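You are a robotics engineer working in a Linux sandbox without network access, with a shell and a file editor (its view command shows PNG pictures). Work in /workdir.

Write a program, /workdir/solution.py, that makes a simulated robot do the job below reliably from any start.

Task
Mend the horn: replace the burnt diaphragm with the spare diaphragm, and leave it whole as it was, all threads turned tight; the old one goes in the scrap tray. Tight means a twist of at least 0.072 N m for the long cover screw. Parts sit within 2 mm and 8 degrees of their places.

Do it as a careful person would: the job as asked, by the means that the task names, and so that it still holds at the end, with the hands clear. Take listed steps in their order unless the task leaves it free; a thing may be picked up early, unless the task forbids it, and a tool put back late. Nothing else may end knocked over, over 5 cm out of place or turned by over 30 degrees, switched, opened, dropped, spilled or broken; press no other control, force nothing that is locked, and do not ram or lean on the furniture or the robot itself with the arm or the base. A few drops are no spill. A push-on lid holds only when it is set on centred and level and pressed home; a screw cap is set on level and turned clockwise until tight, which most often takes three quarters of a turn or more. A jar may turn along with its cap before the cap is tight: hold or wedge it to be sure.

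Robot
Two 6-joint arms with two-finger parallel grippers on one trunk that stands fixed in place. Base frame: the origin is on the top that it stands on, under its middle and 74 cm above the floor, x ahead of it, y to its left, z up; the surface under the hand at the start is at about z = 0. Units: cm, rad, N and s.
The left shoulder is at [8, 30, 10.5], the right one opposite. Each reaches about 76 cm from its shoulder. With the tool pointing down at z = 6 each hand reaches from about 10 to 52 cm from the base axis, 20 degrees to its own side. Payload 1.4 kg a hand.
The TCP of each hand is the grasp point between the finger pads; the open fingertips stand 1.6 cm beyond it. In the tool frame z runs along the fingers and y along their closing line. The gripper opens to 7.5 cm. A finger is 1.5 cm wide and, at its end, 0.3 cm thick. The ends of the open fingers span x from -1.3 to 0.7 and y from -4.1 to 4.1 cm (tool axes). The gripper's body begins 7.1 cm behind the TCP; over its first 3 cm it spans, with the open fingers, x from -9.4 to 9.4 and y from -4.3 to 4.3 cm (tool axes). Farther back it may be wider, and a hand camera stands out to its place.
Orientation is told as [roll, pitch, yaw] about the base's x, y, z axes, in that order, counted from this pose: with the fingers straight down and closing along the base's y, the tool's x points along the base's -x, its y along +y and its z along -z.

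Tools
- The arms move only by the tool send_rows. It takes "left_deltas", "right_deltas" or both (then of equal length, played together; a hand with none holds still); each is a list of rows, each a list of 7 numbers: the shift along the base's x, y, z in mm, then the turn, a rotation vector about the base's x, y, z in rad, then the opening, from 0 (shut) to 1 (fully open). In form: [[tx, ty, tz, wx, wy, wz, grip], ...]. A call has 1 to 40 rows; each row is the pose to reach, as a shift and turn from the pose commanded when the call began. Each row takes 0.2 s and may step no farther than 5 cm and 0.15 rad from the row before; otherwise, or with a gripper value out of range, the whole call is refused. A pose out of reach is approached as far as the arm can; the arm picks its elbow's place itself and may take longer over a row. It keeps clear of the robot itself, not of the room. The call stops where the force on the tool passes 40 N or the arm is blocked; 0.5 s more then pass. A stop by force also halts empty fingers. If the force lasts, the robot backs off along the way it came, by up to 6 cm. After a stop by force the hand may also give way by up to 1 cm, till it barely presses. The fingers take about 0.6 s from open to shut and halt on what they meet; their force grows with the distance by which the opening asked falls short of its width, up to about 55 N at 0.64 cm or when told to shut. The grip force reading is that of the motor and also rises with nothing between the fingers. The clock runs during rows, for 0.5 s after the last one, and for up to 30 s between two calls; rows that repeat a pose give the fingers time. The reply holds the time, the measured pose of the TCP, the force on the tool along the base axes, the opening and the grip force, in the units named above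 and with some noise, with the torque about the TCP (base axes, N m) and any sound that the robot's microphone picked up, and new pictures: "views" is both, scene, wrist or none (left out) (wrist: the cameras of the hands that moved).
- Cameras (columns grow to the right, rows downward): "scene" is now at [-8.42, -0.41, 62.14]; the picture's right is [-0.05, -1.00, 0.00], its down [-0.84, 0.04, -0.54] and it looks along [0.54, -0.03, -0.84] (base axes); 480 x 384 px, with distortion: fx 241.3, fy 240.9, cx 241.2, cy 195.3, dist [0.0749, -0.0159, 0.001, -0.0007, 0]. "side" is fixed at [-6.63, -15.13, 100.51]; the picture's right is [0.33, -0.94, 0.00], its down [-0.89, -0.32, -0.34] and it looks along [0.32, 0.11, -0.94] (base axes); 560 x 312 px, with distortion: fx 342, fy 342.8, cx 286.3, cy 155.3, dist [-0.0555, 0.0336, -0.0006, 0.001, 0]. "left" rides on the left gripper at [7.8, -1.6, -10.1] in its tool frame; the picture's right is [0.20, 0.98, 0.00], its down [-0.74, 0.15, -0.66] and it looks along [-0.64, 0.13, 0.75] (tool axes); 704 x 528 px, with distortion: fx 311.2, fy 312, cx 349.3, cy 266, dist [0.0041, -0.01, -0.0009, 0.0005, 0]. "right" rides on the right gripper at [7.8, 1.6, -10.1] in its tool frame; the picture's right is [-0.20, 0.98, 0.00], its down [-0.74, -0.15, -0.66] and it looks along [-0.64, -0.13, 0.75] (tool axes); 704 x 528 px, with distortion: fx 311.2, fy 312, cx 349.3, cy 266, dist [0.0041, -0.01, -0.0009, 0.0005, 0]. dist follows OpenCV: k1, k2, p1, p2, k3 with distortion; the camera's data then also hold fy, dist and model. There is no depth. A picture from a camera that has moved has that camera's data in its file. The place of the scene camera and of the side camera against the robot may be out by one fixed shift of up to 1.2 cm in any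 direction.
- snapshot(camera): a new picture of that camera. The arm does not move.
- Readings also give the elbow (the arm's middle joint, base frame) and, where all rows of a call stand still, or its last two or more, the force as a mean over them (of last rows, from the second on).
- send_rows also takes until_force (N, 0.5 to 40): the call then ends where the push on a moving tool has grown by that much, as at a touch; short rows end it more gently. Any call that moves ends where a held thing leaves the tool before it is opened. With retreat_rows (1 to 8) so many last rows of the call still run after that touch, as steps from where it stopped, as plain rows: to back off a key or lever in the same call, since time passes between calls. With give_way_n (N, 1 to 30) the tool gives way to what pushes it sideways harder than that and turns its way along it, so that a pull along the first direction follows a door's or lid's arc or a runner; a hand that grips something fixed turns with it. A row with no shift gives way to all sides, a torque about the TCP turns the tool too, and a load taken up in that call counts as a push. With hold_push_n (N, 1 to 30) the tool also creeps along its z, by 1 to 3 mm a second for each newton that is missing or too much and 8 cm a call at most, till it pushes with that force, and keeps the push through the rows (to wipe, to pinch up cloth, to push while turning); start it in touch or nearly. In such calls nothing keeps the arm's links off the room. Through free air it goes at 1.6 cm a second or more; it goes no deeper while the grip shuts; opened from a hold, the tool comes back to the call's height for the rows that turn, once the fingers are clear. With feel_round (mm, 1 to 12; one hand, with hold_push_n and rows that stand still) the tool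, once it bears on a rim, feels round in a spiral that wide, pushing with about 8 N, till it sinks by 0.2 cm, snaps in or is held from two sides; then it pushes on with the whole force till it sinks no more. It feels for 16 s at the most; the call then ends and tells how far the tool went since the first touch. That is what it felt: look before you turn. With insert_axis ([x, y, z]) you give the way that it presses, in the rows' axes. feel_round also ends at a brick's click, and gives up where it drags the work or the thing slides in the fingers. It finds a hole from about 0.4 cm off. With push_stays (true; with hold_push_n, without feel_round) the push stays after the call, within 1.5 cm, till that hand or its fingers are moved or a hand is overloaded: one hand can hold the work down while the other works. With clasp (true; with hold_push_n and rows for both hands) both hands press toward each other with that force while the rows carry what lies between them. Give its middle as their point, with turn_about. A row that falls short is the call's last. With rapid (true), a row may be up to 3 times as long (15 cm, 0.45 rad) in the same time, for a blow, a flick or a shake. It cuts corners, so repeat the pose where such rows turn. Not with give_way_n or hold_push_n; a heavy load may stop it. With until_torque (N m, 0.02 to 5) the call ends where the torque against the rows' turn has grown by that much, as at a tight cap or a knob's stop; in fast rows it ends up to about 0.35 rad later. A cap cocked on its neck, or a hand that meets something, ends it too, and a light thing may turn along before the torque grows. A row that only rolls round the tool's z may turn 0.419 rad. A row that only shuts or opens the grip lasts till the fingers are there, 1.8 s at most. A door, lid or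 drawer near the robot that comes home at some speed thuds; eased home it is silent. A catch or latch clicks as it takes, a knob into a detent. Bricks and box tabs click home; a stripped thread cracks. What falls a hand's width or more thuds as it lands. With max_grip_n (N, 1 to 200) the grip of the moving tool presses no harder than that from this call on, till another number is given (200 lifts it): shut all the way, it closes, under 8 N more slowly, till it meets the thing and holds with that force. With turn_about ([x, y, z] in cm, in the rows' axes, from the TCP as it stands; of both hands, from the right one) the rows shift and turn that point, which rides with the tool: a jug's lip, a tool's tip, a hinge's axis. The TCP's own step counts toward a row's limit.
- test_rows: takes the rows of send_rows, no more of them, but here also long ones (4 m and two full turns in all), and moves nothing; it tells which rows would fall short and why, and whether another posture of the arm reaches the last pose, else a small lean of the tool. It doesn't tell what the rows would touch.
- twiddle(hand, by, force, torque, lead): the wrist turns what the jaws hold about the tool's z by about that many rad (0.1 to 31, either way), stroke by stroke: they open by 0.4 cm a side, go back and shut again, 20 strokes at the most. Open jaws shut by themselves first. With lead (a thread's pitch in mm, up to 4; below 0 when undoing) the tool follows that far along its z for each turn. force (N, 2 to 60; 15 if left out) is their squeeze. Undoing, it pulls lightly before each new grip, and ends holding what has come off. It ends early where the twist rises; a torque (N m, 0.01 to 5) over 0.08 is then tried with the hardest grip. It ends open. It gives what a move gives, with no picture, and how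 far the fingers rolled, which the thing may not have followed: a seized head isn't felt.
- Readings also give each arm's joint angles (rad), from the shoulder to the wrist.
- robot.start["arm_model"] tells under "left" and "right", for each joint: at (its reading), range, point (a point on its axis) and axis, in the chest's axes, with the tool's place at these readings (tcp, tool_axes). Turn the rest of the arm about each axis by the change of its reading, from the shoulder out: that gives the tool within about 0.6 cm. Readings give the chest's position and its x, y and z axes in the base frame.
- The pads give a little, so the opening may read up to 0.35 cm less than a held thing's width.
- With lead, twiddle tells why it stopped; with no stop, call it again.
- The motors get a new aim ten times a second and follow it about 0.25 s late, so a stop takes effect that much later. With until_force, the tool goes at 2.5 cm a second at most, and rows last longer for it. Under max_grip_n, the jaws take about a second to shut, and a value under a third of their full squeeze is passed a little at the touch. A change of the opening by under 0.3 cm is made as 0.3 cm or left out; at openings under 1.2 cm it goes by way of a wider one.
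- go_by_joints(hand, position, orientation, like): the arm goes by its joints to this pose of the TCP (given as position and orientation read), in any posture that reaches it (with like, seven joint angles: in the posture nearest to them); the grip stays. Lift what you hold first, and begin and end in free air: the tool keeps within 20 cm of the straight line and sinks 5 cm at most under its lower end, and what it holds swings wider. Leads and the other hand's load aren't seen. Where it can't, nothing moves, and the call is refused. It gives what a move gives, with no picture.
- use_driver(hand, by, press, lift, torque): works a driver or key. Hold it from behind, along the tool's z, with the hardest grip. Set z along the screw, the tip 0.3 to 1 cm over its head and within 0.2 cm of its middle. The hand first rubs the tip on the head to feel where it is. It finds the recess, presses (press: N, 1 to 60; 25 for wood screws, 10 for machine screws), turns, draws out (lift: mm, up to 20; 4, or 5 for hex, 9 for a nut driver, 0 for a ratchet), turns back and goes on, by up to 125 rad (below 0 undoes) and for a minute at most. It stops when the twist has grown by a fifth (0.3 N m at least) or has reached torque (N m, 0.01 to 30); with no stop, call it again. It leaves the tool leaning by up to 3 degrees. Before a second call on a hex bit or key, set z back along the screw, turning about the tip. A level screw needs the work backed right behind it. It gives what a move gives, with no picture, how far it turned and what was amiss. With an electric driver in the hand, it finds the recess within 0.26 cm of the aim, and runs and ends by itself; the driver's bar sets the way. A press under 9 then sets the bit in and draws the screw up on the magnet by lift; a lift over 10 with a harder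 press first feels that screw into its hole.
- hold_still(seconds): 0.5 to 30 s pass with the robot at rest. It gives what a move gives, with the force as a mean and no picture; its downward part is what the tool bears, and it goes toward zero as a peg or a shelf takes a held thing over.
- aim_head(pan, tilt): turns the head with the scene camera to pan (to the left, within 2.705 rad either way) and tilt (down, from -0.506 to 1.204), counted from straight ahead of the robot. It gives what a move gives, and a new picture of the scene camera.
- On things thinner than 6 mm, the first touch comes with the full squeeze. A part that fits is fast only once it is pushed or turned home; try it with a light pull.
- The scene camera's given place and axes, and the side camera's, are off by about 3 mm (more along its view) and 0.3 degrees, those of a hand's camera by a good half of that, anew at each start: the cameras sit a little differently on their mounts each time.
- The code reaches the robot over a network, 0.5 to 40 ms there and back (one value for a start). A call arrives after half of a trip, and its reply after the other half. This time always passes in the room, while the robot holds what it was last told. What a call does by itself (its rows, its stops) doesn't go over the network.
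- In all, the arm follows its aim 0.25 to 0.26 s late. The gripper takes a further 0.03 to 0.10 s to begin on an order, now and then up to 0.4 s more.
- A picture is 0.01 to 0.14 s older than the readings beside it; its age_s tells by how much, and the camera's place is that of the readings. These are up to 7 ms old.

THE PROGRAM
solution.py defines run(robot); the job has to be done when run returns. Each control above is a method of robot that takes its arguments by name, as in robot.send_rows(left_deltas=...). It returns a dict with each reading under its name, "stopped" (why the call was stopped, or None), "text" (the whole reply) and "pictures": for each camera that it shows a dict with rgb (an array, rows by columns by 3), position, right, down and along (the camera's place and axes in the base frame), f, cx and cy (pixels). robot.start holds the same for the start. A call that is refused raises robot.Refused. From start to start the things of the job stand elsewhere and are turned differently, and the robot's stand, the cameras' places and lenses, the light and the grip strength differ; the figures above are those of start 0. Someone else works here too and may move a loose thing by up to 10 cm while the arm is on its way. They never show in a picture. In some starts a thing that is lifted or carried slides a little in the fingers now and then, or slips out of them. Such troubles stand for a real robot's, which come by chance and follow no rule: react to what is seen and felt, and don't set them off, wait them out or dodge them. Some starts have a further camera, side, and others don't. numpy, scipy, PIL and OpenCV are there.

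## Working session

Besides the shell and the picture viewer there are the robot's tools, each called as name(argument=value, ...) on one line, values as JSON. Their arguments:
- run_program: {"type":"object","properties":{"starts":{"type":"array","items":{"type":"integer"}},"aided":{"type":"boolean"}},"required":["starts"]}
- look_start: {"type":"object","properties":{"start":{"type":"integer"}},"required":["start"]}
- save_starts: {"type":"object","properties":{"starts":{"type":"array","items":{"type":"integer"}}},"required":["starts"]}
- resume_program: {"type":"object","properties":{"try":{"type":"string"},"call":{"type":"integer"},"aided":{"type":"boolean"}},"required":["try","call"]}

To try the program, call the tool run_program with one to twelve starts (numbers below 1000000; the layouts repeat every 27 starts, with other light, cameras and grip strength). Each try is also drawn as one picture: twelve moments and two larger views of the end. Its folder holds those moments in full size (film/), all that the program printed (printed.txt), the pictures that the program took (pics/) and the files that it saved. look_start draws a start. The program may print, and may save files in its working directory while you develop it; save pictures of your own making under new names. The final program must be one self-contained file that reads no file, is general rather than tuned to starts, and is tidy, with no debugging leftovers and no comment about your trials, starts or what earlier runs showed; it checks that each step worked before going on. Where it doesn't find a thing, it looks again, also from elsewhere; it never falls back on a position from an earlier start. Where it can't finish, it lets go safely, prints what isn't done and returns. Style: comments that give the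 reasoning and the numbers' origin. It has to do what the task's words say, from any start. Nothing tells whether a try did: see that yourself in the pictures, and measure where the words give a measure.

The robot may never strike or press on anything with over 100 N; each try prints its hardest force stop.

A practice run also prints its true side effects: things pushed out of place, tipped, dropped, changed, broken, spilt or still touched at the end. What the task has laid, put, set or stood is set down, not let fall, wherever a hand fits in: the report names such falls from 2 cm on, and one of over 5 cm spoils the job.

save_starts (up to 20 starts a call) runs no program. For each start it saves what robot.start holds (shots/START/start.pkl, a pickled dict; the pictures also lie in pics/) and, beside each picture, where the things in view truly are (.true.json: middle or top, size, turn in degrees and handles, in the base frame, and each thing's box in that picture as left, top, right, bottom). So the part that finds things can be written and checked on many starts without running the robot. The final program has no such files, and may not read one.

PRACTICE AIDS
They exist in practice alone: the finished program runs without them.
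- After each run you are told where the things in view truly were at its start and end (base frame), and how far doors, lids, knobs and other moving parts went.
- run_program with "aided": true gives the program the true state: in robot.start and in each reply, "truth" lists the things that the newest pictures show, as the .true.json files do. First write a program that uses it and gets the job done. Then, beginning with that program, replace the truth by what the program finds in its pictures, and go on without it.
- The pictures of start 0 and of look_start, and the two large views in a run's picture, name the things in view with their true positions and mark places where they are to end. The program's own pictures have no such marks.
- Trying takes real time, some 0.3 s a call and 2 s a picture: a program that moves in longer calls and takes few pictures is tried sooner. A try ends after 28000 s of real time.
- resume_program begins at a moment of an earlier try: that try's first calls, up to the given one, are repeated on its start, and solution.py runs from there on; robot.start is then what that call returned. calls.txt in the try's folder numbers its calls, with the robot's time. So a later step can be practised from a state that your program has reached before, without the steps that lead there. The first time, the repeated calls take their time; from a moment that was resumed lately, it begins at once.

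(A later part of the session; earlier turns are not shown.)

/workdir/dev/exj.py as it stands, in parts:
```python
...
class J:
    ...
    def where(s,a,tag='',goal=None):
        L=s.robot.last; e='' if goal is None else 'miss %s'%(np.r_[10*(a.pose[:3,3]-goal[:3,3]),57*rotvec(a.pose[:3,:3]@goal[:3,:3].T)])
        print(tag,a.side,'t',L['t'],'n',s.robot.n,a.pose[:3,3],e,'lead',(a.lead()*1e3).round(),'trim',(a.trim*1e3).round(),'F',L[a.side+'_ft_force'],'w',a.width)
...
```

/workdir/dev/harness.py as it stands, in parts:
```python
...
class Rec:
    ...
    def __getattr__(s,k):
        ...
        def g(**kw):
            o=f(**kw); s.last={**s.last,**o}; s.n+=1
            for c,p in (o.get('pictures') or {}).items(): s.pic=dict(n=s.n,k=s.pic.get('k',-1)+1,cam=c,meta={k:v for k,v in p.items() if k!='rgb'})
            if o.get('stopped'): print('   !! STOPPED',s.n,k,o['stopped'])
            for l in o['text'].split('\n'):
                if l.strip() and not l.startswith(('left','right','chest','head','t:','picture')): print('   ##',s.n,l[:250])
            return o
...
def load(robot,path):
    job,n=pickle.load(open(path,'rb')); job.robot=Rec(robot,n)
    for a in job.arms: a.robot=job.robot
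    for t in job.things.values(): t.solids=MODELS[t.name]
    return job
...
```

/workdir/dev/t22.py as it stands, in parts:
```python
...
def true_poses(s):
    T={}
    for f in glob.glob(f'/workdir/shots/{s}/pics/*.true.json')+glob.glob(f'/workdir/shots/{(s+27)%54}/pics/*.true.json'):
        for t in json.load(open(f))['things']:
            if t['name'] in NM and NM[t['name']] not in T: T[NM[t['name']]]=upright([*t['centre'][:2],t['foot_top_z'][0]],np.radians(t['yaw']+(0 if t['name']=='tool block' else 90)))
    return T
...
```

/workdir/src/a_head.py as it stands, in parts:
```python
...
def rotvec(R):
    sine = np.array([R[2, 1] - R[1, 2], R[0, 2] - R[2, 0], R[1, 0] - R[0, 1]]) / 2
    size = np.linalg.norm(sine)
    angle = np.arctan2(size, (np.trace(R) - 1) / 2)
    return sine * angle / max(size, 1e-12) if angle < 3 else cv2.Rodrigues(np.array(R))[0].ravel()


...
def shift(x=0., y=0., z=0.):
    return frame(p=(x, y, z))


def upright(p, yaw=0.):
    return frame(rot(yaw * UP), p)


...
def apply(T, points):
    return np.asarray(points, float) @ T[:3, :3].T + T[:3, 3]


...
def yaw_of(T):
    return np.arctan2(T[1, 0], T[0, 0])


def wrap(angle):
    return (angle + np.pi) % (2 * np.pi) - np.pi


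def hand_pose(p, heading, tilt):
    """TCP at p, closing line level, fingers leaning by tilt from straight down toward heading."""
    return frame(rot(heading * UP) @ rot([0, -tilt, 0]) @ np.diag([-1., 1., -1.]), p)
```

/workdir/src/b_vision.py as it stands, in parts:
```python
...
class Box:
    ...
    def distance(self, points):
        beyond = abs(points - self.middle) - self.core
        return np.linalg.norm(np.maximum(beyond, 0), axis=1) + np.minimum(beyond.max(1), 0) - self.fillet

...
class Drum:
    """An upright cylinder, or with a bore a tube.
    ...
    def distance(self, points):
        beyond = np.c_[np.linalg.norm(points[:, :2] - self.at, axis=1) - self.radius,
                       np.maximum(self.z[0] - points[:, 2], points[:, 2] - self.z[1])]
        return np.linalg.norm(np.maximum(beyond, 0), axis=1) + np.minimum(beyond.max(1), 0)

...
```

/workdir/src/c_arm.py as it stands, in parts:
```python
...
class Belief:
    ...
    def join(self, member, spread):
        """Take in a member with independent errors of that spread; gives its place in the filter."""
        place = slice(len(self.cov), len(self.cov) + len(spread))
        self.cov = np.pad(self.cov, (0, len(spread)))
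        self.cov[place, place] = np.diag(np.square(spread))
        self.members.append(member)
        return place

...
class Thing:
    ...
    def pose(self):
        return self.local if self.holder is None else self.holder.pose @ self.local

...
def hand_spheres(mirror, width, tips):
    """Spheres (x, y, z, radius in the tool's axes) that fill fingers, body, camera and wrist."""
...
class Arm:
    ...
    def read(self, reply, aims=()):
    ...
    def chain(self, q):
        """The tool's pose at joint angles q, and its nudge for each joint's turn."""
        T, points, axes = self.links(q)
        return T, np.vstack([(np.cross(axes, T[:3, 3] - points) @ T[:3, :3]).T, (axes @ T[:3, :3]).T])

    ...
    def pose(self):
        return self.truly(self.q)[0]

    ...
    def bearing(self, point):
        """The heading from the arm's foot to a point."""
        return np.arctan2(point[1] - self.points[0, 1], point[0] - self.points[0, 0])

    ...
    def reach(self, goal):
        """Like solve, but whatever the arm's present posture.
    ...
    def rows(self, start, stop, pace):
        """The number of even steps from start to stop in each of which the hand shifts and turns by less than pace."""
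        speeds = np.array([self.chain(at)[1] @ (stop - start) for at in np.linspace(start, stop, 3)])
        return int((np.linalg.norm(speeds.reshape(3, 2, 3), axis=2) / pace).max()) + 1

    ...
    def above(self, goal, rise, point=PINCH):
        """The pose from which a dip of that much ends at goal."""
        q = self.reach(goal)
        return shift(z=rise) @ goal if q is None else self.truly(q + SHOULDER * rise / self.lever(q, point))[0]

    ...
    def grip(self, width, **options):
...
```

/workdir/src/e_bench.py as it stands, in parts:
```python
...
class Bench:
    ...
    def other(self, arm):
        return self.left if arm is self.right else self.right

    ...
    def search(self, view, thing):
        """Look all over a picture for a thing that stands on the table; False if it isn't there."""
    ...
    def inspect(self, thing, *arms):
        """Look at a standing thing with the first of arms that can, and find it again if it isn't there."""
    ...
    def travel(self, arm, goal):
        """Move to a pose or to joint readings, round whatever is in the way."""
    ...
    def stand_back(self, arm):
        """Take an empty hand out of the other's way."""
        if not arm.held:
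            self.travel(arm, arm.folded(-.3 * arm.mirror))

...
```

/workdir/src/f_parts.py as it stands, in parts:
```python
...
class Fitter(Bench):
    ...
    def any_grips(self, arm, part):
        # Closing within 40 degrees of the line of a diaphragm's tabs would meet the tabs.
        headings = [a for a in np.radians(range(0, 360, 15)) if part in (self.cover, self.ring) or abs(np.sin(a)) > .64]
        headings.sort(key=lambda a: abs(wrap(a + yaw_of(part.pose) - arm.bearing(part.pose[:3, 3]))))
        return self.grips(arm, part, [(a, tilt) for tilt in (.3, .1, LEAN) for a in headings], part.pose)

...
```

View /workdir/runs/032_start4/film.png

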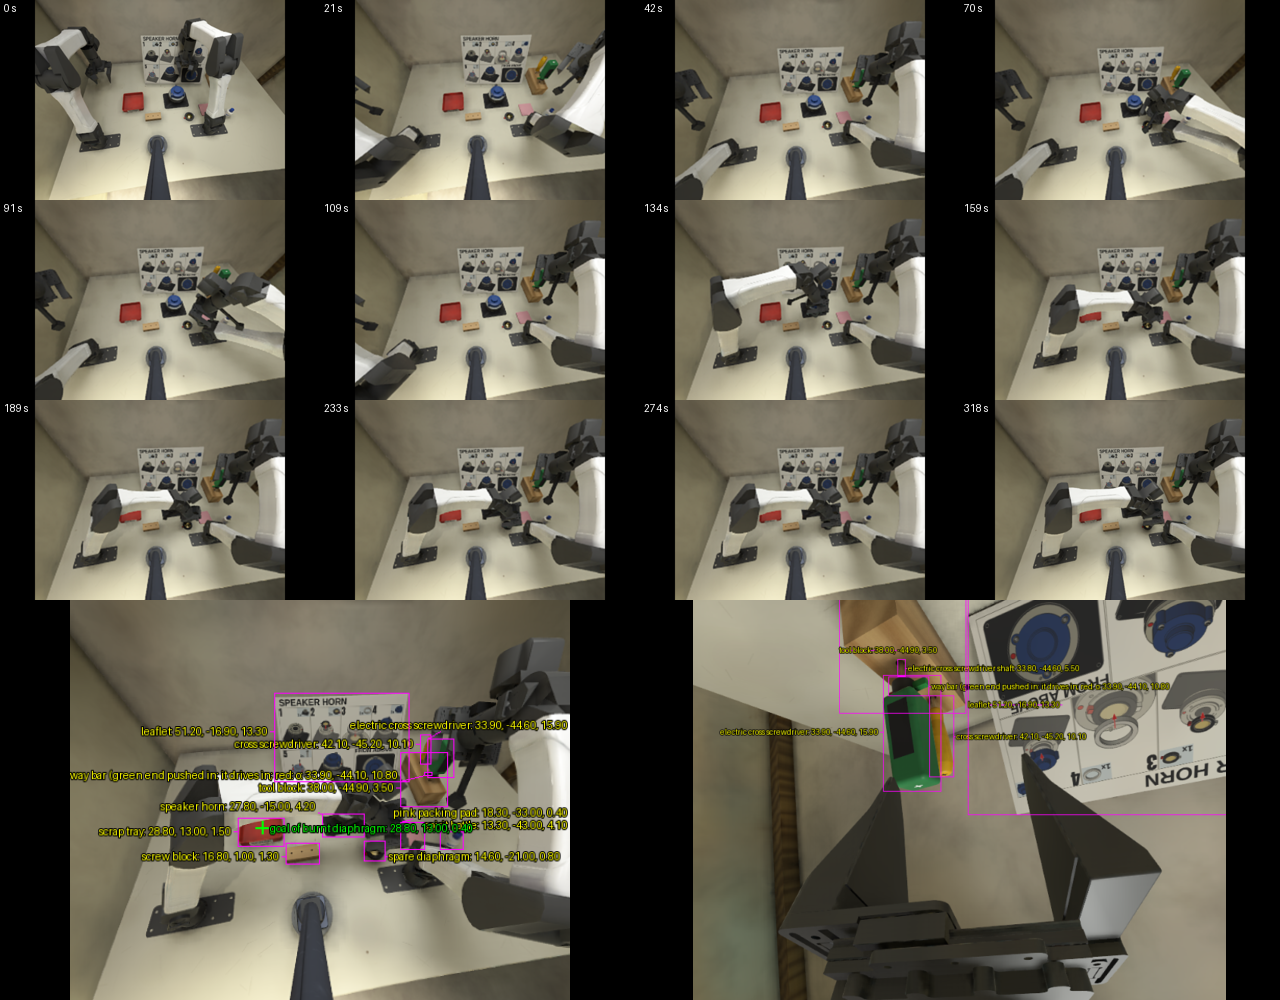

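View /workdir/runs/032_start4/film/03_70s.png

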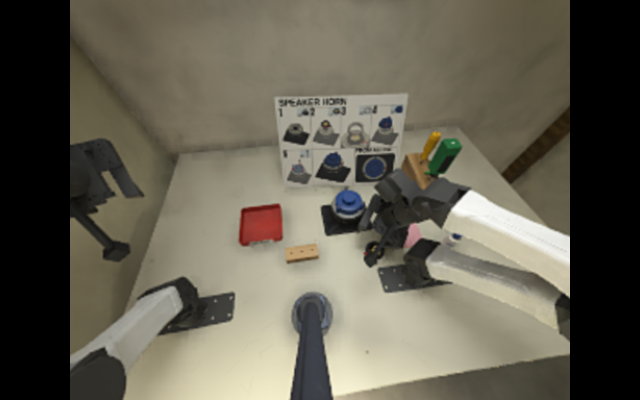

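```bash
cd /workdir; cat > solution.py <<'E'
import sys; sys.path.insert(0,'/workdir/dev')
from harness import *
def rows_for(arm,qs):
    base=arm.chain(arm.aim)[0]; rows=[]
    for q in qs:
        T=arm.chain(q)[0]; rows.append([*(10*(T[:3,3]-base[:3,3])),*rotvec(T[:3,:3]@base[:3,:3].T),1.])
    return np.array(rows).tolist()
def run(robot):
    job=load(robot,'/workdir/runs/032_start4/s1.pkl'); sp=job.spare
    job.inspect(sp,job.left)
    for arm in job.arms:
        job.stand_back(job.other(arm))
        gs=job.any_grips(arm,sp)
        job.travel(arm,arm.above(sp.pose@gs[0],8))
        print('TEXT',job.robot.last['text'])
        for g in gs[:40:3]:
            P=sp.pose@g
            qs=[arm.reach(shift(z=z)@P) for z in (8,6,5,4,3,2,1,0)]
            if any(q is None for q in qs): continue
            o=robot.test_rows(**{arm.side+'_deltas':rows_for(arm,qs)})
            print(arm.side,'h %.2f tilt %.2f'%(np.arctan2(-P[0,1],P[1,1]),np.arccos(-P[2,2])),{k:v for k,v in o.items() if k!='pictures'})
E
```

```text
(no output)
```

resume_program(try="032_start4", call=15, aided=true)

```text
start 4: the program ran to its end; ended at 83 s after 9 calls; force stops 0; side effects: none; picture: runs/033_start4/film.png
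truly, at the start (base frame, cm): spare diaphragm middle [14.6, -21.0, 0.8], turned 101.0 degrees; blue driver cover middle [28.2, -15.0, 9.8], turned -90.0 degrees; long cover screw middle [31.9, -15.0, 9.0], turned -90.0 degrees; scrap top [28.8, 13.0, 0.4], turned -90.0 degrees; leaflet middle [51.2, -16.9, 13.3], turned -97.0 degrees; speaker horn middle [27.8, -15.0, 4.2], turned -90.0 degrees; scrap tray middle [28.8, 13.0, 1.5], turned -90.0 degrees; cross screwdriver middle [42.1, -45.2, 10.1], turned -4.0 degrees; electric cross screwdriver middle [33.9, -44.6, 15.9], turned -4.0 degrees; tool block middle [38.0, -44.9, 3.5], turned -4.0 degrees; pink packing pad middle [18.3, -33.0, 0.4], turned -90.0 degrees; spirit bottle middle [13.3, -43.0, 4.1], turned -91.0 degrees; screw block middle [16.8, 1.0, 1.3], turned -90.0 degrees
truly, at the end (base frame, cm): spare diaphragm middle [14.6, -21.0, 0.8], turned 101.0 degrees; blue driver cover middle [28.2, -15.0, 9.8], turned -90.0 degrees; long cover screw middle [31.9, -15.0, 9.0], turned -90.0 degrees; long cover screw middle [25.8, -11.4, 9.0], turned -90.0 degrees; long cover screw middle [25.8, -18.6, 9.0], turned -90.0 degrees; scrap top [28.8, 13.0, 0.4], turned -90.0 degrees; speaker horn middle [27.8, -15.0, 4.2], turned -90.0 degrees; pink packing pad middle [18.3, -33.0, 0.4], turned -90.0 degrees; screw block middle [16.8, 1.0, 1.3], turned -90.0 degrees; spirit bottle middle [13.3, -43.0, 4.1], turned -91.0 degrees; way bar (green end pushed in: it drives in; red: o middle [33.9, -44.1, 10.8], slid to -0.5 (shut -0.5, open 0.5); electric cross screwdriver middle [33.9, -44.6, 15.9], turned -4.0 degrees; electric cross screwdriver shaft middle [33.8, -44.6, 5.5], turned to 0.1 degrees (shut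 0.0, open 360.0); leaflet middle [51.2, -16.9, 13.3], turned -97.0 degrees; scrap tray middle [28.8, 13.0, 1.5], turned -90.0 degrees; tool block middle [38.0, -44.9, 3.5], turned -4.0 degrees
truly, parts that move: way bar (green end pushed in: it drives in; red: o slides from -5 (shut) to 5 (open) mm: -5 at the start, -5 to -5 on the way, -5 at the end; electric cross screwdriver shaft turns from 0 (shut) to 360 (open) degrees: 0.1 at the start, 0.1 to 0.1 on the way, 0.1 at the end
 0.0] rad about the base axes)", 'right hand would fall short': "row 6, 7, 8 (row 6: the arm would meet the robot's body; short by 0.6 cm and 0.0 rad; no clear posture reaches the last pose from here; it does with the tool turned by [-0.244, 0.07, 0.0] rad about the base axes)", 'truth': [{'name': 'spare diaphragm', 'centre': [14.6, -21.0, 0.8], 'size': [7.0, 5.4, 1.6], 'yaw': 101.0, 'tilt': 0, 'foot_top_z': [0.0, 1.6]}, {'name': 'blue driver cover', 'centre': [28.2, -15.0, 9.8], 'size': [8.6, 8.7, 4.0], 'yaw': -90.0, 'tilt': 0, 'foot_top_z': [7.8, 11.8]}, {'name': 'long cover screw', 'centre': [31.9, -15.0, 9.0], 'size': [0.9, 0.9, 3.4], 'yaw': -90.0, 'tilt': 0, 'foot_top_z': [7.3, 10.7]}, {'name': 'long cover screw', 'centre': [25.8, -11.4, 9.0], 'size': [0.9, 0.9, 3.4], 'yaw': -90.0, 'tilt': 0, 'foot_top_z': [7.3, 10.7]}, {'name': 'long cover screw', 'centre': [25.8, -18.6, 9.0], 'size': [0.9, 0.9, 3.4], 'yaw': -90.0, 'tilt': 0, 'foot_top_z': [7.3, 10.7]}, {'name': 'scrap', 'top': [28.8, 13.0, 0.4], 'size': [12.4, 12.4], 'yaw': -90.0}, {'name': 'speaker horn', 'centre': [27.8, -15.0, 4.2], 'size': [16.0, 12.0, 8.3], 'yaw': -90.0, 'tilt': 0, 'foot_top_z': [0.0, 8.3]}, {'name': 'pink packing pad', 'centre': [18.3, -33.0, 0.4], 'size': [8.0, 8.0, 0.8], 'yaw': -90.0, 'tilt': 0, 'foot_top_z':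 [0.0, 0.8]}, {'name': 'screw block', 'centre': [16.8, 1.0, 1.3], 'size': [9.6, 4.0, 2.6], 'yaw': -90.0, 'tilt': 0, 'foot_top_z': [0.0, 2.6]}, {'name': 'spirit bottle', 'centre': [13.3, -43.0, 4.1], 'size': [3.4, 3.4, 8.2], 'yaw': -91.0, 'tilt': 0, 'foot_top_z': [0.0, 8.2]}, {'name': 'way bar (green end pushed in: it drives in; red: o', 'centre': [33.9, -44.1, 10.8], 'moves': 'slides', 'axis': [-0.06, -1.0, 0.01], 'now': -0.5, 'shut_open': [-0.5, 0.5]}, {'name': 'electric cross screwdriver', 'centre': [33.9, -44.6, 15.9], 'size': [4.2, 4.2, 13.4], 'yaw': -4.0, 'tilt': 1, 'foot_top_z': [9.2, 22.6]}, {'name': 'electric cross screwdriver shaft', 'centre': [33.8, -44.6, 5.5], 'moves': 'turns', 'axis': [0.01, 0.01, 1.0], 'pivot': [33.8, -44.7, 0.6], 'now': 0.1, 'shut_open': [0.0, 360.0]}, {'name': 'leaflet', 'centre': [51.2, -16.9, 13.3], 'size': [42.0, 19.3, 26.5], 'yaw': -97.0, 'tilt': 0, 'foot_top_z': [0.0, 26.5]}, {'name': 'scrap tray', 'centre': [28.8, 13.0, 1.5], 'size': [13.0, 13.0, 3.0], 'yaw': -90.0, 'tilt': 0, 'foot_top_z': [0.0, 3.0]}, {'name': 'tool block', 'centre': [38.0, -44.9, 3.5], 'size': [19.0, 7.0, 7.0], 'yaw': -4.0, 'tilt': 0, 'foot_top_z': [0.0, 7.0]}]}
```

```bash
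cd /workdir; sed -e "s/, 'truth':.*//" runs/033_start4/printed.txt | cut -c1-700 | head -80
```

```text
> inspect(spare diaphragm, left) #15 t46
 = search(view, spare diaphragm) True [ 13.97 -21.2    0.  ] yaw -171 ERR [-6.3 -2.   0. ] mm yaw -2 tilt 0
 .  18 l spare diaphragm 0.90/154 step [-0.   0.   1.4  0.5 -0.1 -0. ] sd [14.  12.6  5.9  6.9  6.8  5.9] ERR [-6.4 -1.8  1. ] mm yaw -2 tilt 0
TEXT t: 62.0
left_position: [14.17, -22.11, 11.64]
left_orientation: [0.145, -0.789, -2.037]
left_ft_force: [-1.1, 3.5, -1.3]
left_ft_torque: [0.02, -0.03, 0.06]
left_gripper_width: 7.5
left_finger_force: 0.1
left_joint angles: [1.347, 0.487, 0.0, 1.403, 0.513, 1.227, -0.497]
left_elbow: [9.2, 16.0, 33.79]
right_position: [22.89, -35.25, 28.08]
right_orientation: [-0.016, -0.789, -0.285]
right_ft_force: [-0.3, -1.6, -1.1]
right_ft_torque: [0.0, 0.0, 0.03]
right_gripper_width: 7.5
right_finger_force: 0.1
right_joint angles: [-0.29, -0.686, 0.0, 1.747, 1.293, 1.583, -0.003]
right_elbow: [-8.12, -25.8, 30.89]
left joints allow a turn about the tool's z of: [1.571, -2.618]
chest position: [-0.02, -0.02, 10.5]
chest axes: [[1.0, 0.0, 0.0], [0.0, 1.0, 0.0], [0.0, 0.0, 1.0]]
head pan, tilt: [-0.152, 0.949]
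left h -1.93 tilt 0.61 {'stopped': None, 'text': "left hand would fall short: row 5, 6, 7, 8 (row 5: the arm would meet the robot's body; short by 0.9 cm and 0.0 rad; no clear posture reaches the last pose from here)", 'left hand would fall short': "row 5, 6, 7, 8 (row 5: the arm would meet the robot's body; short by 0.9 cm and 0.0 rad; no clear posture reaches the last pose from here)"
TEXT t: 82.5
left_position: [22.94, 35.31, 27.8]
left_orientation: [0.002, -0.787, 0.3]
left_ft_force: [1.0, 0.2, 1.2]
left_ft_torque: [0.01, -0.07, -0.04]
left_gripper_width: 7.5
left_finger_force: 0.0
left_joint angles: [-0.305, -0.689, 0.0, 1.759, 1.285, 1.567, -0.005]
left_elbow: [-8.1, 25.49, 30.93]
right_position: [16.9, -18.03, 14.44]
right_orientation: [-0.901, -0.457, 2.304]
right_ft_force: [-0.3, 1.7, 2.3]
right_ft_torque: [-0.1, 0.11, 0.04]
right_gripper_width: 7.46
right_finger_force: 0.0
right_joint angles: [1.051, -1.37, 0.0, 2.592, 0.942, 1.557, -1.021]
right_elbow: [-5.91, -50.7, 15.69]
right joints allow a turn about the tool's z of: [0.349, 0.0]
chest position: [-0.02, -0.02, 10.5]
chest axes: [[1.0, 0.0, 0.0], [0.0, 1.0, 0.0], [0.0, 0.0, 1.0]]
head pan, tilt: [-0.152, 0.949]
right h 2.00 tilt 0.09 {'stopped': None, 'text': "right hand would fall short: row 6, 7, 8 (row 6: the arm would meet the robot's body; short by 0.6 cm and 0.0 rad; no clear posture reaches the last pose from here; it does with the tool turned by [-0.244, 0.07, 0.0] rad about the base axes)", 'right hand would fall short': "row 6, 7, 8 (row 6: the arm would meet the robot's body; short by 0.6 cm and 0.0 rad; no clear posture reaches the last pose from here; it does with the tool turned by [-0.244, 0.07, 0.0] rad about the base axes)"
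```

```bash
cd /workdir; python - <<'E'
import re
s=open('dev/harness.py').read()
s=s.replace("""if l.strip() and not l.startswith(('left','right','chest','head','t:','picture')):""","""if l.strip() and not l.startswith(('left_','right_','left joints','right joints','chest','head','t:','picture')):""")
open('dev/harness.py','w').write(s)
E
cat > solution.py <<'E'
import sys,re; sys.path.insert(0,'/workdir/dev')
from harness import *
def rows_for(arm,Ts,g=1.):
    base=arm.chain(arm.aim)[0]; rows=[]
    for T in Ts:
        rows.append([*(10*(T[:3,3]-base[:3,3])),*rotvec(T[:3,:3]@base[:3,:3].T),g])
    return np.array(rows).tolist()
def probe(robot,arm,P,g=1.,top=14):
    zs=np.arange(top,-.01,-.5)
    o=robot.test_rows(**{arm.side+'_deltas':rows_for(arm,[shift(z=z)@P for z in zs],g)})
    m=re.search(r'\(row (\d+): ([^;]*);',o['text'])
    if not m: return '  ok '
    return '%4.1f%s'%(zs[int(m.group(1))-1]+P[2,3],'B' if 'body' in m.group(2) else '?')
def run(robot):
    job=load(robot,'/workdir/runs/032_start4/s1.pkl'); sp=job.spare; arm=job.left
    job.stand_back(job.right); job.stand_back(job.left)
    job.travel(arm,hand_pose([16,-16,18],-1.4,.6)); t0=time.time()
    for h,tilt,g in ((-1.57,.6,1.),(-1.57,.6,0.),(-2.25,.6,1.),(-.6,.6,1.)):
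        print('heading',h,'tilt',tilt,'g',g,time.time()-t0)
        print('      ',' '.join('%5d'%y for y in (-13,-16,-19,-22,-25)))
        for x in (8,11,13,15,17,19):
            print('x',"%4d"%x,' '.join(probe(robot,arm,hand_pose([x,y,2.],h,tilt),g) for y in (-13,-16,-19,-22,-25)),flush=True)
E
```

```text
(no output)
```

resume_program(try="032_start4", call=15)

```text
start 4: the program ran to its end; ended at 61 s after 122 calls; force stops 0; side effects: none; picture: runs/034_start4/film.png
truly, at the start (base frame, cm): spare diaphragm middle [14.6, -21.0, 0.8], turned 101.0 degrees; blue driver cover middle [28.2, -15.0, 9.8], turned -90.0 degrees; long cover screw middle [31.9, -15.0, 9.0], turned -90.0 degrees; scrap top [28.8, 13.0, 0.4], turned -90.0 degrees; leaflet middle [51.2, -16.9, 13.3], turned -97.0 degrees; speaker horn middle [27.8, -15.0, 4.2], turned -90.0 degrees; scrap tray middle [28.8, 13.0, 1.5], turned -90.0 degrees; cross screwdriver middle [42.1, -45.2, 10.1], turned -4.0 degrees; electric cross screwdriver middle [33.9, -44.6, 15.9], turned -4.0 degrees; tool block middle [38.0, -44.9, 3.5], turned -4.0 degrees; pink packing pad middle [18.3, -33.0, 0.4], turned -90.0 degrees; spirit bottle middle [13.3, -43.0, 4.1], turned -91.0 degrees; screw block middle [16.8, 1.0, 1.3], turned -90.0 degrees
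truly, at the end (base frame, cm): spare diaphragm middle [14.6, -21.0, 0.8], turned 101.0 degrees; blue driver cover middle [28.2, -15.0, 9.8], turned -90.0 degrees; scrap top [28.8, 13.0, 0.4], turned -90.0 degrees; electric cross screwdriver middle [33.9, -44.6, 15.9], turned -4.0 degrees; speaker horn middle [27.8, -15.0, 4.2], turned -90.0 degrees; way bar (green end pushed in: it drives in; red: o middle [33.9, -44.1, 10.8], slid to -0.5 (shut -0.5, open 0.5); screw block middle [16.8, 1.0, 1.3], turned -90.0 degrees; pink packing pad middle [18.3, -33.0, 0.4], turned -90.0 degrees; electric cross screwdriver shaft middle [33.8, -44.6, 5.5], turned to 0.1 degrees (shut 0.0, open 360.0); cross screwdriver middle [42.1, -45.2, 10.1], turned -4.0 degrees; spirit bottle middle [13.3, -43.0, 4.1], turned -91.0 degrees; tool block middle [38.0, -44.9, 3.5], turned -4.0 degrees; leaflet middle [51.2, -16.9, 13.3], turned -97.0 degrees; scrap tray middle [28.8, 13.0, 1.5], turned -90.0 degrees
truly, parts that move: way bar (green end pushed in: it drives in; red: o slides from -5 (shut) to 5 (open) mm: -5 at the start, -5 to -5 on the way, -5 at the end; electric cross screwdriver shaft turns from 0 (shut) to 360 (open) degrees: 0.1 at the start, 0.1 to 0.1 on the way, 0.1 at the end
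heading -1.57 tilt 0.6 g 1.0 2.6226043701171875e-06
         -13   -16   -19   -22   -25
x    8   ok    ok   7.0B 14.0? 16.0?
x   11   ok    ok   7.0B  8.5? 15.5?
x   13   ok    ok   6.5B  7.0B 13.5?
x   15   ok    ok    ok   3.5B 16.0?
x   17   ok    ok    ok   2.0? 16.0?
x   19   ok    ok    ok    ok  16.0?
heading -1.57 tilt 0.6 g 0.0 4.116465091705322
         -13   -16   -19   -22   -25
x    8   ok    ok   7.0B 14.0? 16.0?
x   11   ok    ok   7.0B  8.5? 15.5?
x   13   ok    ok   6.5B  7.0B 13.5?
x   15   ok    ok    ok   3.5B 16.0?
x   17   ok    ok    ok   2.0? 16.0?
x   19   ok    ok    ok    ok  16.0?
heading -2.25 tilt 0.6 g 1.0 8.073944807052612
         -13   -16   -19   -22   -25
x    8   ok    ok   6.5B 12.0? 16.0?
x   11   ok    ok    ok   7.0B 16.0?
x   13   ok    ok    ok  16.0? 16.0?
x   15   ok    ok    ok  16.0? 16.0?
x   17   ok    ok    ok  16.0? 16.0?
x   19   ok    ok    ok  16.0? 16.0?
heading -0.6 tilt 0.6 g 1.0 11.568298578262329
         -13   -16   -19   -22   -25
x    8   ok   7.0B  7.0B 16.0? 16.0?
x   11   ok   6.0B  7.0B 16.0? 16.0?
x   13   ok   3.0B  6.0B 16.0? 16.0?
x   15   ok    ok   3.0B 16.0? 16.0?
x   17   ok    ok    ok  16.0? 16.0?
x   19   ok    ok    ok  16.0? 16.0?
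```

```bash
cd /workdir/dev; python - <<'E'
from lib import *
from t22 import true_poses
for s in range(27):
    T=true_poses(s)
    print(s,' '.join('%s (%.1f,%.1f,%.1f) %.0f |'%(k[:5],*T[k][:3,3],np.degrees(yaw_of(T[k]))) for k in ('horn','spare diaphragm','tool block','pad') if k in T))
E
```

```text
0 horn (37.8,-10.0,0.0) 0 | spare (18.2,-11.6,0.0) -97 | tool  (47.6,-44.2,0.0) -13 | pad (28.3,-28.0,0.0) 0 |
1 horn (32.8,-5.0,0.0) 0 | spare (18.3,-1.4,0.0) 35 | tool  (39.5,-38.9,0.0) -37 | pad (23.3,-23.0,0.0) 0 |
2 horn (37.8,-10.0,0.0) 0 | spare (28.2,-25.3,-0.3) -139 | tool  (45.5,-45.6,0.0) -13 | pad (32.9,-26.0,0.0) -19 |
3 horn (32.8,-15.0,0.0) 0 | spare (44.2,-12.4,0.0) -165 | tool  (39.7,-44.6,0.0) 4 | pad (23.3,-33.0,0.0) 0 |
4 horn (27.8,-15.0,0.0) 0 | spare (14.6,-21.0,0.0) -169 | tool  (38.0,-44.9,0.0) -4 | pad (18.3,-33.0,0.0) 0 |
5 horn (37.8,-10.0,0.0) 0 | spare (40.4,-26.7,0.0) -124 | tool  (37.0,-40.3,0.0) 13 | pad (28.3,-28.0,0.0) 0 |
6 horn (37.8,-10.0,0.0) 0 | spare (25.5,-8.3,0.0) 169 | tool  (46.6,-34.8,0.0) 26 | pad (28.3,-28.0,0.0) 0 |
7 horn (37.8,-10.0,0.0) 0 | spare (21.9,-14.8,-0.2) -74 | tool  (48.5,-40.5,0.0) 1 | pad (19.3,-20.4,0.0) 7 |
8 horn (32.8,-10.0,0.0) 0 | spare (13.0,-17.1,0.0) -120 | tool  (42.2,-38.6,0.0) -3 | pad (23.3,-28.0,0.0) 0 |
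9 horn (27.8,-10.0,0.0) 0 | spare (40.1,-13.5,0.0) 16 | tool  (29.2,-44.6,0.0) -29 | pad (18.3,-28.0,0.0) 0 |
10 horn (32.8,-15.0,0.0) 0 | spare (47.8,-8.3,0.0) 176 | tool  (41.7,-38.7,0.0) 15 | pad (23.3,-33.0,0.0) 0 |
11 horn (32.8,5.0,0.0) 0 | spare (20.1,-10.7,0.8) -77 | tool  (44.6,-25.3,0.0) -12 | pad (17.5,-12.4,0.0) -31 |
12 horn (32.8,5.0,0.0) 0 | spare (15.5,0.4,0.0) -103 | tool  (41.6,-29.2,0.0) -19 | pad (23.3,-13.0,0.0) 0 |
13 horn (32.8,5.0,0.0) 0 | spare (44.2,11.7,0.0) 22 | tool  (40.8,-22.9,0.0) -31 | pad (23.3,-13.0,0.0) 0 |
14 horn (32.8,-5.0,0.0) 0 | spare (34.8,-19.6,0.0) -117 | tool  (42.4,-38.9,0.0) -24 | pad (23.3,-23.0,0.0) 0 |
15 horn (32.8,-5.0,0.0) 0 | spare (37.9,-20.8,0.0) 87 | tool  (35.8,-34.2,0.0) 7 | pad (23.3,-23.0,0.0) 0 |
16 horn (37.8,-10.0,0.0) 0 | spare (35.8,-28.8,0.0) -166 | tool  (40.8,-46.4,0.0) 10 | pad (28.3,-28.0,0.0) 0 |
17 horn (32.8,-15.0,0.0) 0 | spare (37.7,-33.1,0.0) -164 | tool  (38.3,-45.7,0.0) 18 | pad (23.3,-33.0,0.0) 0 |
18 horn (32.8,-5.0,0.0) 0 | spare (16.3,-18.8,0.8) -12 | tool  (43.3,-39.7,0.0) -22 | pad (14.8,-15.7,0.0) -23 |
19 horn (37.8,-10.0,0.0) 0 | spare (17.8,-15.3,0.0) 139 | tool  (43.5,-46.5,0.0) 13 | pad (28.3,-28.0,0.0) 0 |
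20 horn (27.8,-10.0,0.0) 0 | spare (28.4,-26.1,0.8) -31 | tool  (36.2,-44.1,0.0) -29 | pad (29.7,-28.4,0.0) -27 |
21 horn (37.8,-10.0,0.0) 0 | spare (19.5,-12.7,0.0) -57 | tool  (45.4,-34.9,0.0) -20 | pad (28.3,-28.0,0.0) 0 |
22 horn (37.8,-10.0,0.0) 0 | spare (41.1,-32.0,0.0) -133 | tool  (40.6,-44.8,0.0) -21 | pad (28.3,-28.0,0.0) 0 |
23 horn (32.8,-5.0,0.0) 0 | spare (13.4,-6.5,-0.3) 113 | tool  (37.6,-41.2,0.0) -20 | pad (17.9,-9.0,0.0) 25 |
24 horn (32.8,-15.0,0.0) 0 | spare (19.6,-21.6,0.0) 81 | tool  (36.0,-48.7,0.0) -9 | pad (23.3,-33.0,0.0) 0 |
25 horn (37.8,-10.0,0.0) 0 | spare (24.2,-13.8,0.0) 131 | tool  (41.3,-46.5,0.0) 24 | pad (28.3,-28.0,0.0) 0 |
26 horn (32.8,-5.0,0.0) 0 | spare (19.4,-14.2,0.0) -44 | tool  (36.8,-40.0,0.0) 2 | pad (23.3,-23.0,0.0) 0 |
```

```bash
cd /workdir; cat > solution.py <<'E'
import sys,re; sys.path.insert(0,'/workdir/dev')
from harness import *
def rows_for(arm,Ts,g=1.):
    base=arm.chain(arm.aim)[0]; rows=[]
    for T in Ts:
        rows.append([*(10*(T[:3,3]-base[:3,3])),*rotvec(T[:3,:3]@base[:3,:3].T),g])
    return np.array(rows).tolist()
def probe(robot,arm,P,top=7.8):
    zs=np.arange(top,-.01,-.2)
    o=robot.test_rows(**{arm.side+'_deltas':rows_for(arm,[shift(z=z)@P for z in zs],arm.opening)})
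    m=re.search(r'\(row (\d+): ([^;]*);',o['text'])
    if not m: return None,'ok'
    return zs[int(m.group(1))-1],m.group(2)
def run(robot):
    job=load(robot,'/workdir/runs/032_start4/s1.pkl'); sp=job.spare; rng=np.random.default_rng(0); out=[]
    for arm,start in ((job.left,hand_pose([16,-16,15],-1.4,.6)),(job.right,hand_pose([18,-20,17],.7,.2))):
        job.stand_back(job.right); job.stand_back(job.left)
        job.travel(arm,start)
        for w in (7.5,3):
            arm.grip(w); n=0
            while n<90:
                p=[rng.uniform(9,18),rng.uniform(-25,-14),2.]; P=hand_pose(p,arm.bearing(p)+rng.uniform(-1.6,1.6),rng.uniform(0,.8))
                if arm.reach(P) is None or arm.reach(shift(z=7.8)@P) is None: continue
                n+=1; out.append((arm.side,arm.width,P,*probe(robot,arm,P)))
    pickle.dump(out,open('probe.pkl','wb'))
    print(collections.Counter((o[0],round(o[1]),o[4]) for o in out))
E
```

```text
(no output)
```

resume_program(try="032_start4", call=15)

```text
start 4: the program ran to its end; ended at 85 s after 368 calls; force stops 0; side effects: none; picture: runs/035_start4/film.png
truly, at the start (base frame, cm): spare diaphragm middle [14.6, -21.0, 0.8], turned 101.0 degrees; blue driver cover middle [28.2, -15.0, 9.8], turned -90.0 degrees; long cover screw middle [31.9, -15.0, 9.0], turned -90.0 degrees; scrap top [28.8, 13.0, 0.4], turned -90.0 degrees; leaflet middle [51.2, -16.9, 13.3], turned -97.0 degrees; speaker horn middle [27.8, -15.0, 4.2], turned -90.0 degrees; scrap tray middle [28.8, 13.0, 1.5], turned -90.0 degrees; cross screwdriver middle [42.1, -45.2, 10.1], turned -4.0 degrees; electric cross screwdriver middle [33.9, -44.6, 15.9], turned -4.0 degrees; tool block middle [38.0, -44.9, 3.5],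 turned -4.0 degrees; pink packing pad middle [18.3, -33.0, 0.4], turned -90.0 degrees; spirit bottle middle [13.3, -43.0, 4.1], turned -91.0 degrees; screw block middle [16.8, 1.0, 1.3], turned -90.0 degrees
truly, at the end (base frame, cm): spare diaphragm middle [14.6, -21.0, 0.8], turned 101.0 degrees; blue driver cover middle [28.2, -15.0, 9.8], turned -90.0 degrees; long cover screw middle [31.9, -15.0, 9.0], turned -90.0 degrees; long cover screw middle [25.8, -18.6, 9.0], turned -90.0 degrees; scrap top [28.8, 13.0, 0.4], turned -90.0 degrees; speaker horn middle [27.8, -15.0, 4.2], turned -90.0 degrees; pink packing pad middle [18.3, -33.0, 0.4], turned -90.0 degrees; screw block middle [16.8, 1.0, 1.3], turned -90.0 degrees; spirit bottle middle [13.3, -43.0, 4.1], turned -91.0 degrees; electric cross screwdriver middle [33.9, -44.6, 15.9], turned -4.0 degrees; way bar (green end pushed in: it drives in; red: o middle [33.9, -44.1, 10.8], slid to -0.5 (shut -0.5, open 0.5); leaflet middle [51.2, -16.9, 13.3], turned -97.0 degrees; tool block middle [38.0, -44.9, 3.5], turned -4.0 degrees; cross screwdriver middle [42.1, -45.2, 10.1], turned -4.0 degrees; scrap tray middle [28.8, 13.0, 1.5], turned -90.0 degrees
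truly, parts that move: way bar (green end pushed in: it drives in; red: o slides from -5 (shut) to 5 (open) mm: -5 at the start, -5 to -5 on the way, -5 at the end
= left.grip(7.50) None at [ 15.91 -15.93  14.83] w 7.50 F [0.6, -1.3, 1.0] calls 1
= left.grip(3) None at [ 15.92 -15.92  14.76] w 2.96 F [1.2, -1.5, 1.4] calls 1
= right.grip(7.50) None at [ 18.05 -19.91  16.8 ] w 7.50 F [0.4, -0.2, 0.5] calls 1
= right.grip(3) None at [ 18.05 -19.92  16.8 ] w 2.96 F [-0.2, 0.2, -0.1] calls 1
Counter({('right', 8, "the arm would meet the robot's body"): 63, ('left', 3, 'ok'): 62, ('left', 8, 'ok'): 50, ('right', 3, "the arm would meet the robot's body"): 49, ('right', 3, 'ok'): 41, ('right', 8, 'ok'): 27, ('left', 8, "the arm would meet the robot's body"): 24, ('left', 3, "the arm would meet the robot's body"): 17, ('left', 8, 'the arm would meet the other arm'): 16, ('left', 3, 'the arm would meet the other arm'): 11})
```

```bash
cd /workdir/dev; cat > t40.py <<'E'
from lib import *
from scipy.optimize import differential_evolution
D=pickle.load(open('/workdir/runs/035_start4/probe.pkl','rb'))
S=[]
for side,w,P,z,why in D:
    h=hand_spheres(1 if side=='right' else -1,w,True)
    def sp(dz): return np.c_[apply(shift(z=dz)@P,h[:,:3]),h[:,3]]
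    if z is None: S.append((sp(0),1,why,side))
    elif z>7.7: S.append((sp(z),-1,why,side))
    else: S.append((sp(z+.1),0,why,side))
A=np.array([s[0] for s in S]); K=np.array([s[1] for s in S])
def dist(p):
    x1,y1,z1,m,r,h,x0=p
    b=Box('black',(1,x1),(-41,y1),(0,z1)); d=Drum('black',r,(0,h),(x0,-30)); pts=A[...,:3].reshape(-1,3)
    return (np.minimum(b.distance(pts),d.distance(pts)).reshape(A.shape[:2])-A[...,3]).min(1)-m
def res(p):
    d=dist(p); return np.where(K==0,d,np.where(K==1,np.minimum(d,0),np.maximum(d,0)))
r=differential_evolution(lambda p:np.log1p((res(p)/.3)**2).sum(),[(8,13),(-22,-17),(0,6),(0,3),(3,8),(5,20),(4,9)],seed=0,maxiter=40,popsize=10)
print(r.x,r.fun); e=res(r.x); print(np.percentile(e[K==0],[5,25,50,75,95]),(K==0).sum())
for s,d,x in zip(S,D,e):
    if abs(x)>.5: print(d[0],d[1],d[2][:3,3],'h %.1f t %.1f'%(np.arctan2(-d[2][0,1],d[2][1,1]),np.arccos(-d[2][2,2])),d[3],d[4][-10:],'%.1f'%x)
E
python t40.py
```

```text
[ 10.17 -19.65   5.43   0.     3.84  15.02   8.68] 188.0843789142432
[-1.67 -0.34  0.    0.28  1.04] 120
left 7.5 [ 10.22 -17.06   2.  ] h -1.4 t 0.2 4.799999999999997 bot's body 0.6
left 7.5 [ 10.03 -16.98   2.  ] h -0.1 t 0.8 7.8  other arm 2.7
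left 7.5 [ 10.34 -14.3    2.  ] h -0.2 t 0.7 1.7999999999999945 bot's body 0.6
left 7.5 [  9.75 -21.12   2.  ] h -1.4 t 0.3 7.8  other arm 0.9
left 7.5 [  9.99 -18.13   2.  ] h -1.8 t 0.5 4.399999999999997 bot's body 0.7
left 7.5 [ 15.25 -18.56   2.  ] h -0.6 t 0.4 0.19999999999999307 bot's body 0.5
left 7.5 [ 12.25 -18.65   2.  ] h -1.4 t 0.3 5.799999999999998  other arm 0.5
left 7.5 [ 13.91 -18.26   2.  ] h -1.1 t 0.3 1.5999999999999943 bot's body -0.6
left 7.5 [ 16.82 -21.52   2.  ] h -1.3 t 0.5 0.5999999999999934  other arm 0.6
left 7.5 [ 11.85 -20.86   2.  ] h -1.5 t 0.4 7.8  other arm 0.8
left 2.96 [ 15.97 -22.83   2.  ] h -2.0 t 0.5 1.199999999999994  other arm 1.2
left 2.96 [ 17.18 -20.56   2.  ] h -0.3 t 0.7 1.5999999999999943 bot's body -1.2
left 2.96 [  9.41 -16.1    2.  ] h -0.2 t 0.6 0.9999999999999938 bot's body 0.8
left 2.96 [ 10.1  -17.94   2.  ] h -2.5 t 0.7 None ok -0.8
left 2.96 [ 14.04 -24.76   2.  ] h -1.2 t 0.7 2.9999999999999956  other arm -0.7
left 2.96 [  9.12 -15.89   2.  ] h -1.5 t 0.3 0.7999999999999936 bot's body 0.7
left 2.96 [ 14.4  -23.38   2.  ] h -1.8 t 0.7 0.39999999999999325  other arm 1.4
left 2.96 [  9.51 -22.39   2.  ] h -1.4 t 0.7 6.999999999999999  other arm 1.2
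left 2.96 [ 17.38 -21.47   2.  ] h -0.3 t 0.8 7.3999999999999995  other arm 2.4
right 7.5 [  9.71 -17.22   2.  ] h 2.6 t 0.7 5.599999999999998 bot's body 0.5
right 7.5 [ 17.72 -24.29   2.  ] h 1.3 t 0.2 None ok -1.2
right 7.5 [ 12.91 -19.14   2.  ] h 1.6 t 0.1 5.399999999999998 bot's body -1.5
right 7.5 [ 12.28 -20.29   2.  ] h 0.3 t 0.6 6.399999999999999 bot's body -0.8
right 7.5 [ 10.81 -14.33   2.  ] h 0.6 t 0.6 None ok -1.8
right 7.5 [  9.21 -18.7    2.  ] h 2.2 t 0.1 4.999999999999997 bot's body -0.5
right 7.5 [ 12.64 -14.86   2.  ] h 1.8 t 0.5 None ok -1.3
right 7.5 [ 14.15 -20.53   2.  ] h -0.4 t 0.2 5.399999999999998 bot's body 0.8
right 7.5 [ 14.44 -20.04   2.  ] h 0.7 t 0.3 5.999999999999998 bot's body -0.9
right 7.5 [  9.66 -14.29   2.  ] h 1.6 t 0.3 6.799999999999999 bot's body -0.7
right 7.5 [ 15.71 -20.01   2.  ] h 1.2 t 0.0 4.199999999999997 bot's body -1.6
right 7.5 [ 10.   -24.63   2.  ] h 1.0 t 0.2 7.8 bot's body 0.5
right 7.5 [ 14.75 -21.75   2.  ] h 0.6 t 0.1 5.1999999999999975 bot's body -1.0
right 7.5 [ 13.03 -14.33   2.  ] h 0.6 t 0.5 None ok -1.0
right 7.5 [ 10.83 -19.95   2.  ] h 0.3 t 0.6 7.3999999999999995 bot's body -0.6
right 7.5 [ 12.21 -21.98   2.  ] h 1.6 t 0.4 7.3999999999999995 bot's body -2.3
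right 7.5 [ 13.21 -21.02   2.  ] h 1.0 t 0.0 7.199999999999999 bot's body 1.2
right 7.5 [ 15.04 -21.47   2.  ] h 2.1 t 0.1 5.1999999999999975 bot's body 0.9
right 7.5 [ 14.42 -20.81   2.  ] h -0.7 t 0.4 4.599999999999997 bot's body 0.5
right 7.5 [ 10.61 -21.32   2.  ] h 2.0 t 0.1 7.8 bot's body 1.1
right 7.5 [ 12.36 -17.86   2.  ] h 0.5 t 0.7 None ok -2.9
right 7.5 [ 11.33 -16.29   2.  ] h 0.8 t 0.7 7.8 bot's body 1.4
right 7.5 [ 14.31 -14.59   2.  ] h 0.8 t 0.5 -7.105427357601002e-15 bot's body -1.8
right 2.96 [ 17.56 -24.75   2.  ] h 0.8 t 0.0 5.399999999999998 bot's body -0.5
right 2.96 [ 13.43 -24.66   2.  ] h 0.3 t 0.4 5.799999999999998 bot's body -0.8
right 2.96 [  9.41 -21.39   2.  ] h -0.2 t 0.1 7.8 bot's body 1.2
right 2.96 [ 17.59 -22.71   2.  ] h 0.4 t 0.1 3.1999999999999957 bot's body -1.2
right 2.96 [  9.89 -15.63   2.  ] h 1.1 t 0.5 7.199999999999999 bot's body 0.6
right 2.96 [ 13.83 -23.66   2.  ] h 1.4 t 0.5 7.199999999999999 bot's body -1.7
right 2.96 [ 12.24 -22.95   2.  ] h 1.5 t 0.4 7.6 bot's body -2.3
right 2.96 [ 13.55 -21.24   2.  ] h -0.2 t 0.6 4.399999999999997 bot's body 1.3
right 2.96 [  9.87 -16.8    2.  ] h 2.0 t 0.6 5.599999999999998 bot's body -2.2
right 2.96 [ 10.78 -21.14   2.  ] h 0.0 t 0.5 7.199999999999999 bot's body 1.0
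right 2.96 [ 16.75 -14.87   2.  ] h 0.9 t 0.3 3.399999999999996 bot's body 1.0
right 2.96 [ 10.79 -20.4    2.  ] h 1.9 t 0.4 5.599999999999998 bot's body -2.4
right 2.96 [  9.85 -21.23   2.  ] h 0.2 t 0.6 7.8 bot's body 0.7
right 2.96 [ 14.91 -22.64   2.  ] h 1.6 t 0.1 None ok -1.9
right 2.96 [  9.28 -20.83   2.  ] h 2.4 t 0.1 6.199999999999998 bot's body 0.5
right 2.96 [ 10.98 -17.8    2.  ] h 0.6 t 0.8 1.7999999999999945 bot's body -1.4
right 2.96 [ 13.91 -24.43   2.  ] h 1.1 t 0.1 7.3999999999999995 bot's body 1.0
right 2.96 [ 15.04 -22.45   2.  ] h 1.4 t 0.4 5.399999999999998 bot's body -3.0
```

```bash
cd /workdir; cat > solution.py <<'E'
import sys,re; sys.path.insert(0,'/workdir/dev')
from harness import *
def rows_for(arm,Ts,g=1.):
    base=arm.chain(arm.aim)[0]; rows=[]
    for T in Ts:
        rows.append([*(10*(T[:3,3]-base[:3,3])),*rotvec(T[:3,:3]@base[:3,:3].T),g])
    return np.array(rows).tolist()
def probe(robot,arm,P,top=5):
    zs=np.arange(top,-.01,-.5); q0=arm.reach(shift(z=9)@P)
    pre=[arm.chain(q)[0] for q in np.linspace(arm.q,q0,8)] if q0 is not None else []
    o=robot.test_rows(**{arm.side+'_deltas':rows_for(arm,pre+[shift(z=z)@P for z in zs],arm.opening)})
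    m=re.search(r'short: row ([\d, ]+)\(row (\d+): ([^;]*);',o['text'])
    if not m: return 'ok'
    r=[int(x) for x in m.group(1).split(',')]
    if r[-1]!=len(pre)+len(zs): return 'ok'
    k=len(pre)+len(zs)
    while k-1 in r: k-=1
    return '%.1f'%(zs[max(0,k-1-len(pre))])
def run(robot):
    job=load(robot,'/workdir/runs/032_start4/s1.pkl'); sp=job.spare
    sp.put(upright([14.6,-21,0],np.radians(-169)),np.zeros(6)); job.horn.put(upright([27.8,-15,0]),np.zeros(6))
    for arm,start in ((job.left,hand_pose([16,-16,15],-1.4,.6)),(job.right,hand_pose([18,-20,17],.7,.2))):
        job.stand_back(job.right); job.stand_back(job.left)
        job.travel(arm,start); arm.grip(6.4); err=arm.errors.copy(); arm.errors[:]=0
        hand=hand_spheres(arm.mirror,6.4,False); tilts=(-.45,-.3,-.15,0,.15,.3,.45,.6,.75,.9)
        print(arm.side,'  ',' '.join('%8.2f'%t for t in tilts))
        for h in np.radians(np.arange(-180,180,10)):
            off=abs(np.degrees(wrap(2*(h+np.pi/2-np.radians(101)))/2))
            if off<28: continue
            row=[]
            for t in tilts:
                P=hand_pose([14.6,-21,1.5],h,t)@shift(*-PINCH); q=arm.reach(P)
                if q is None: row.append('-'); continue
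                room=job.room(arm,[q],hand,[sp,job.other(arm)])[0]
                row.append('%s/%.1f'%(probe(robot,arm,P),room) if room>0 else 'x')
            if set(row)!={'-'}: print('%5.2f %2.0f'%(h,off),' '.join('%8s'%r for r in row),flush=True)
        arm.errors[:]=err
E
```

```text
(no output)
```

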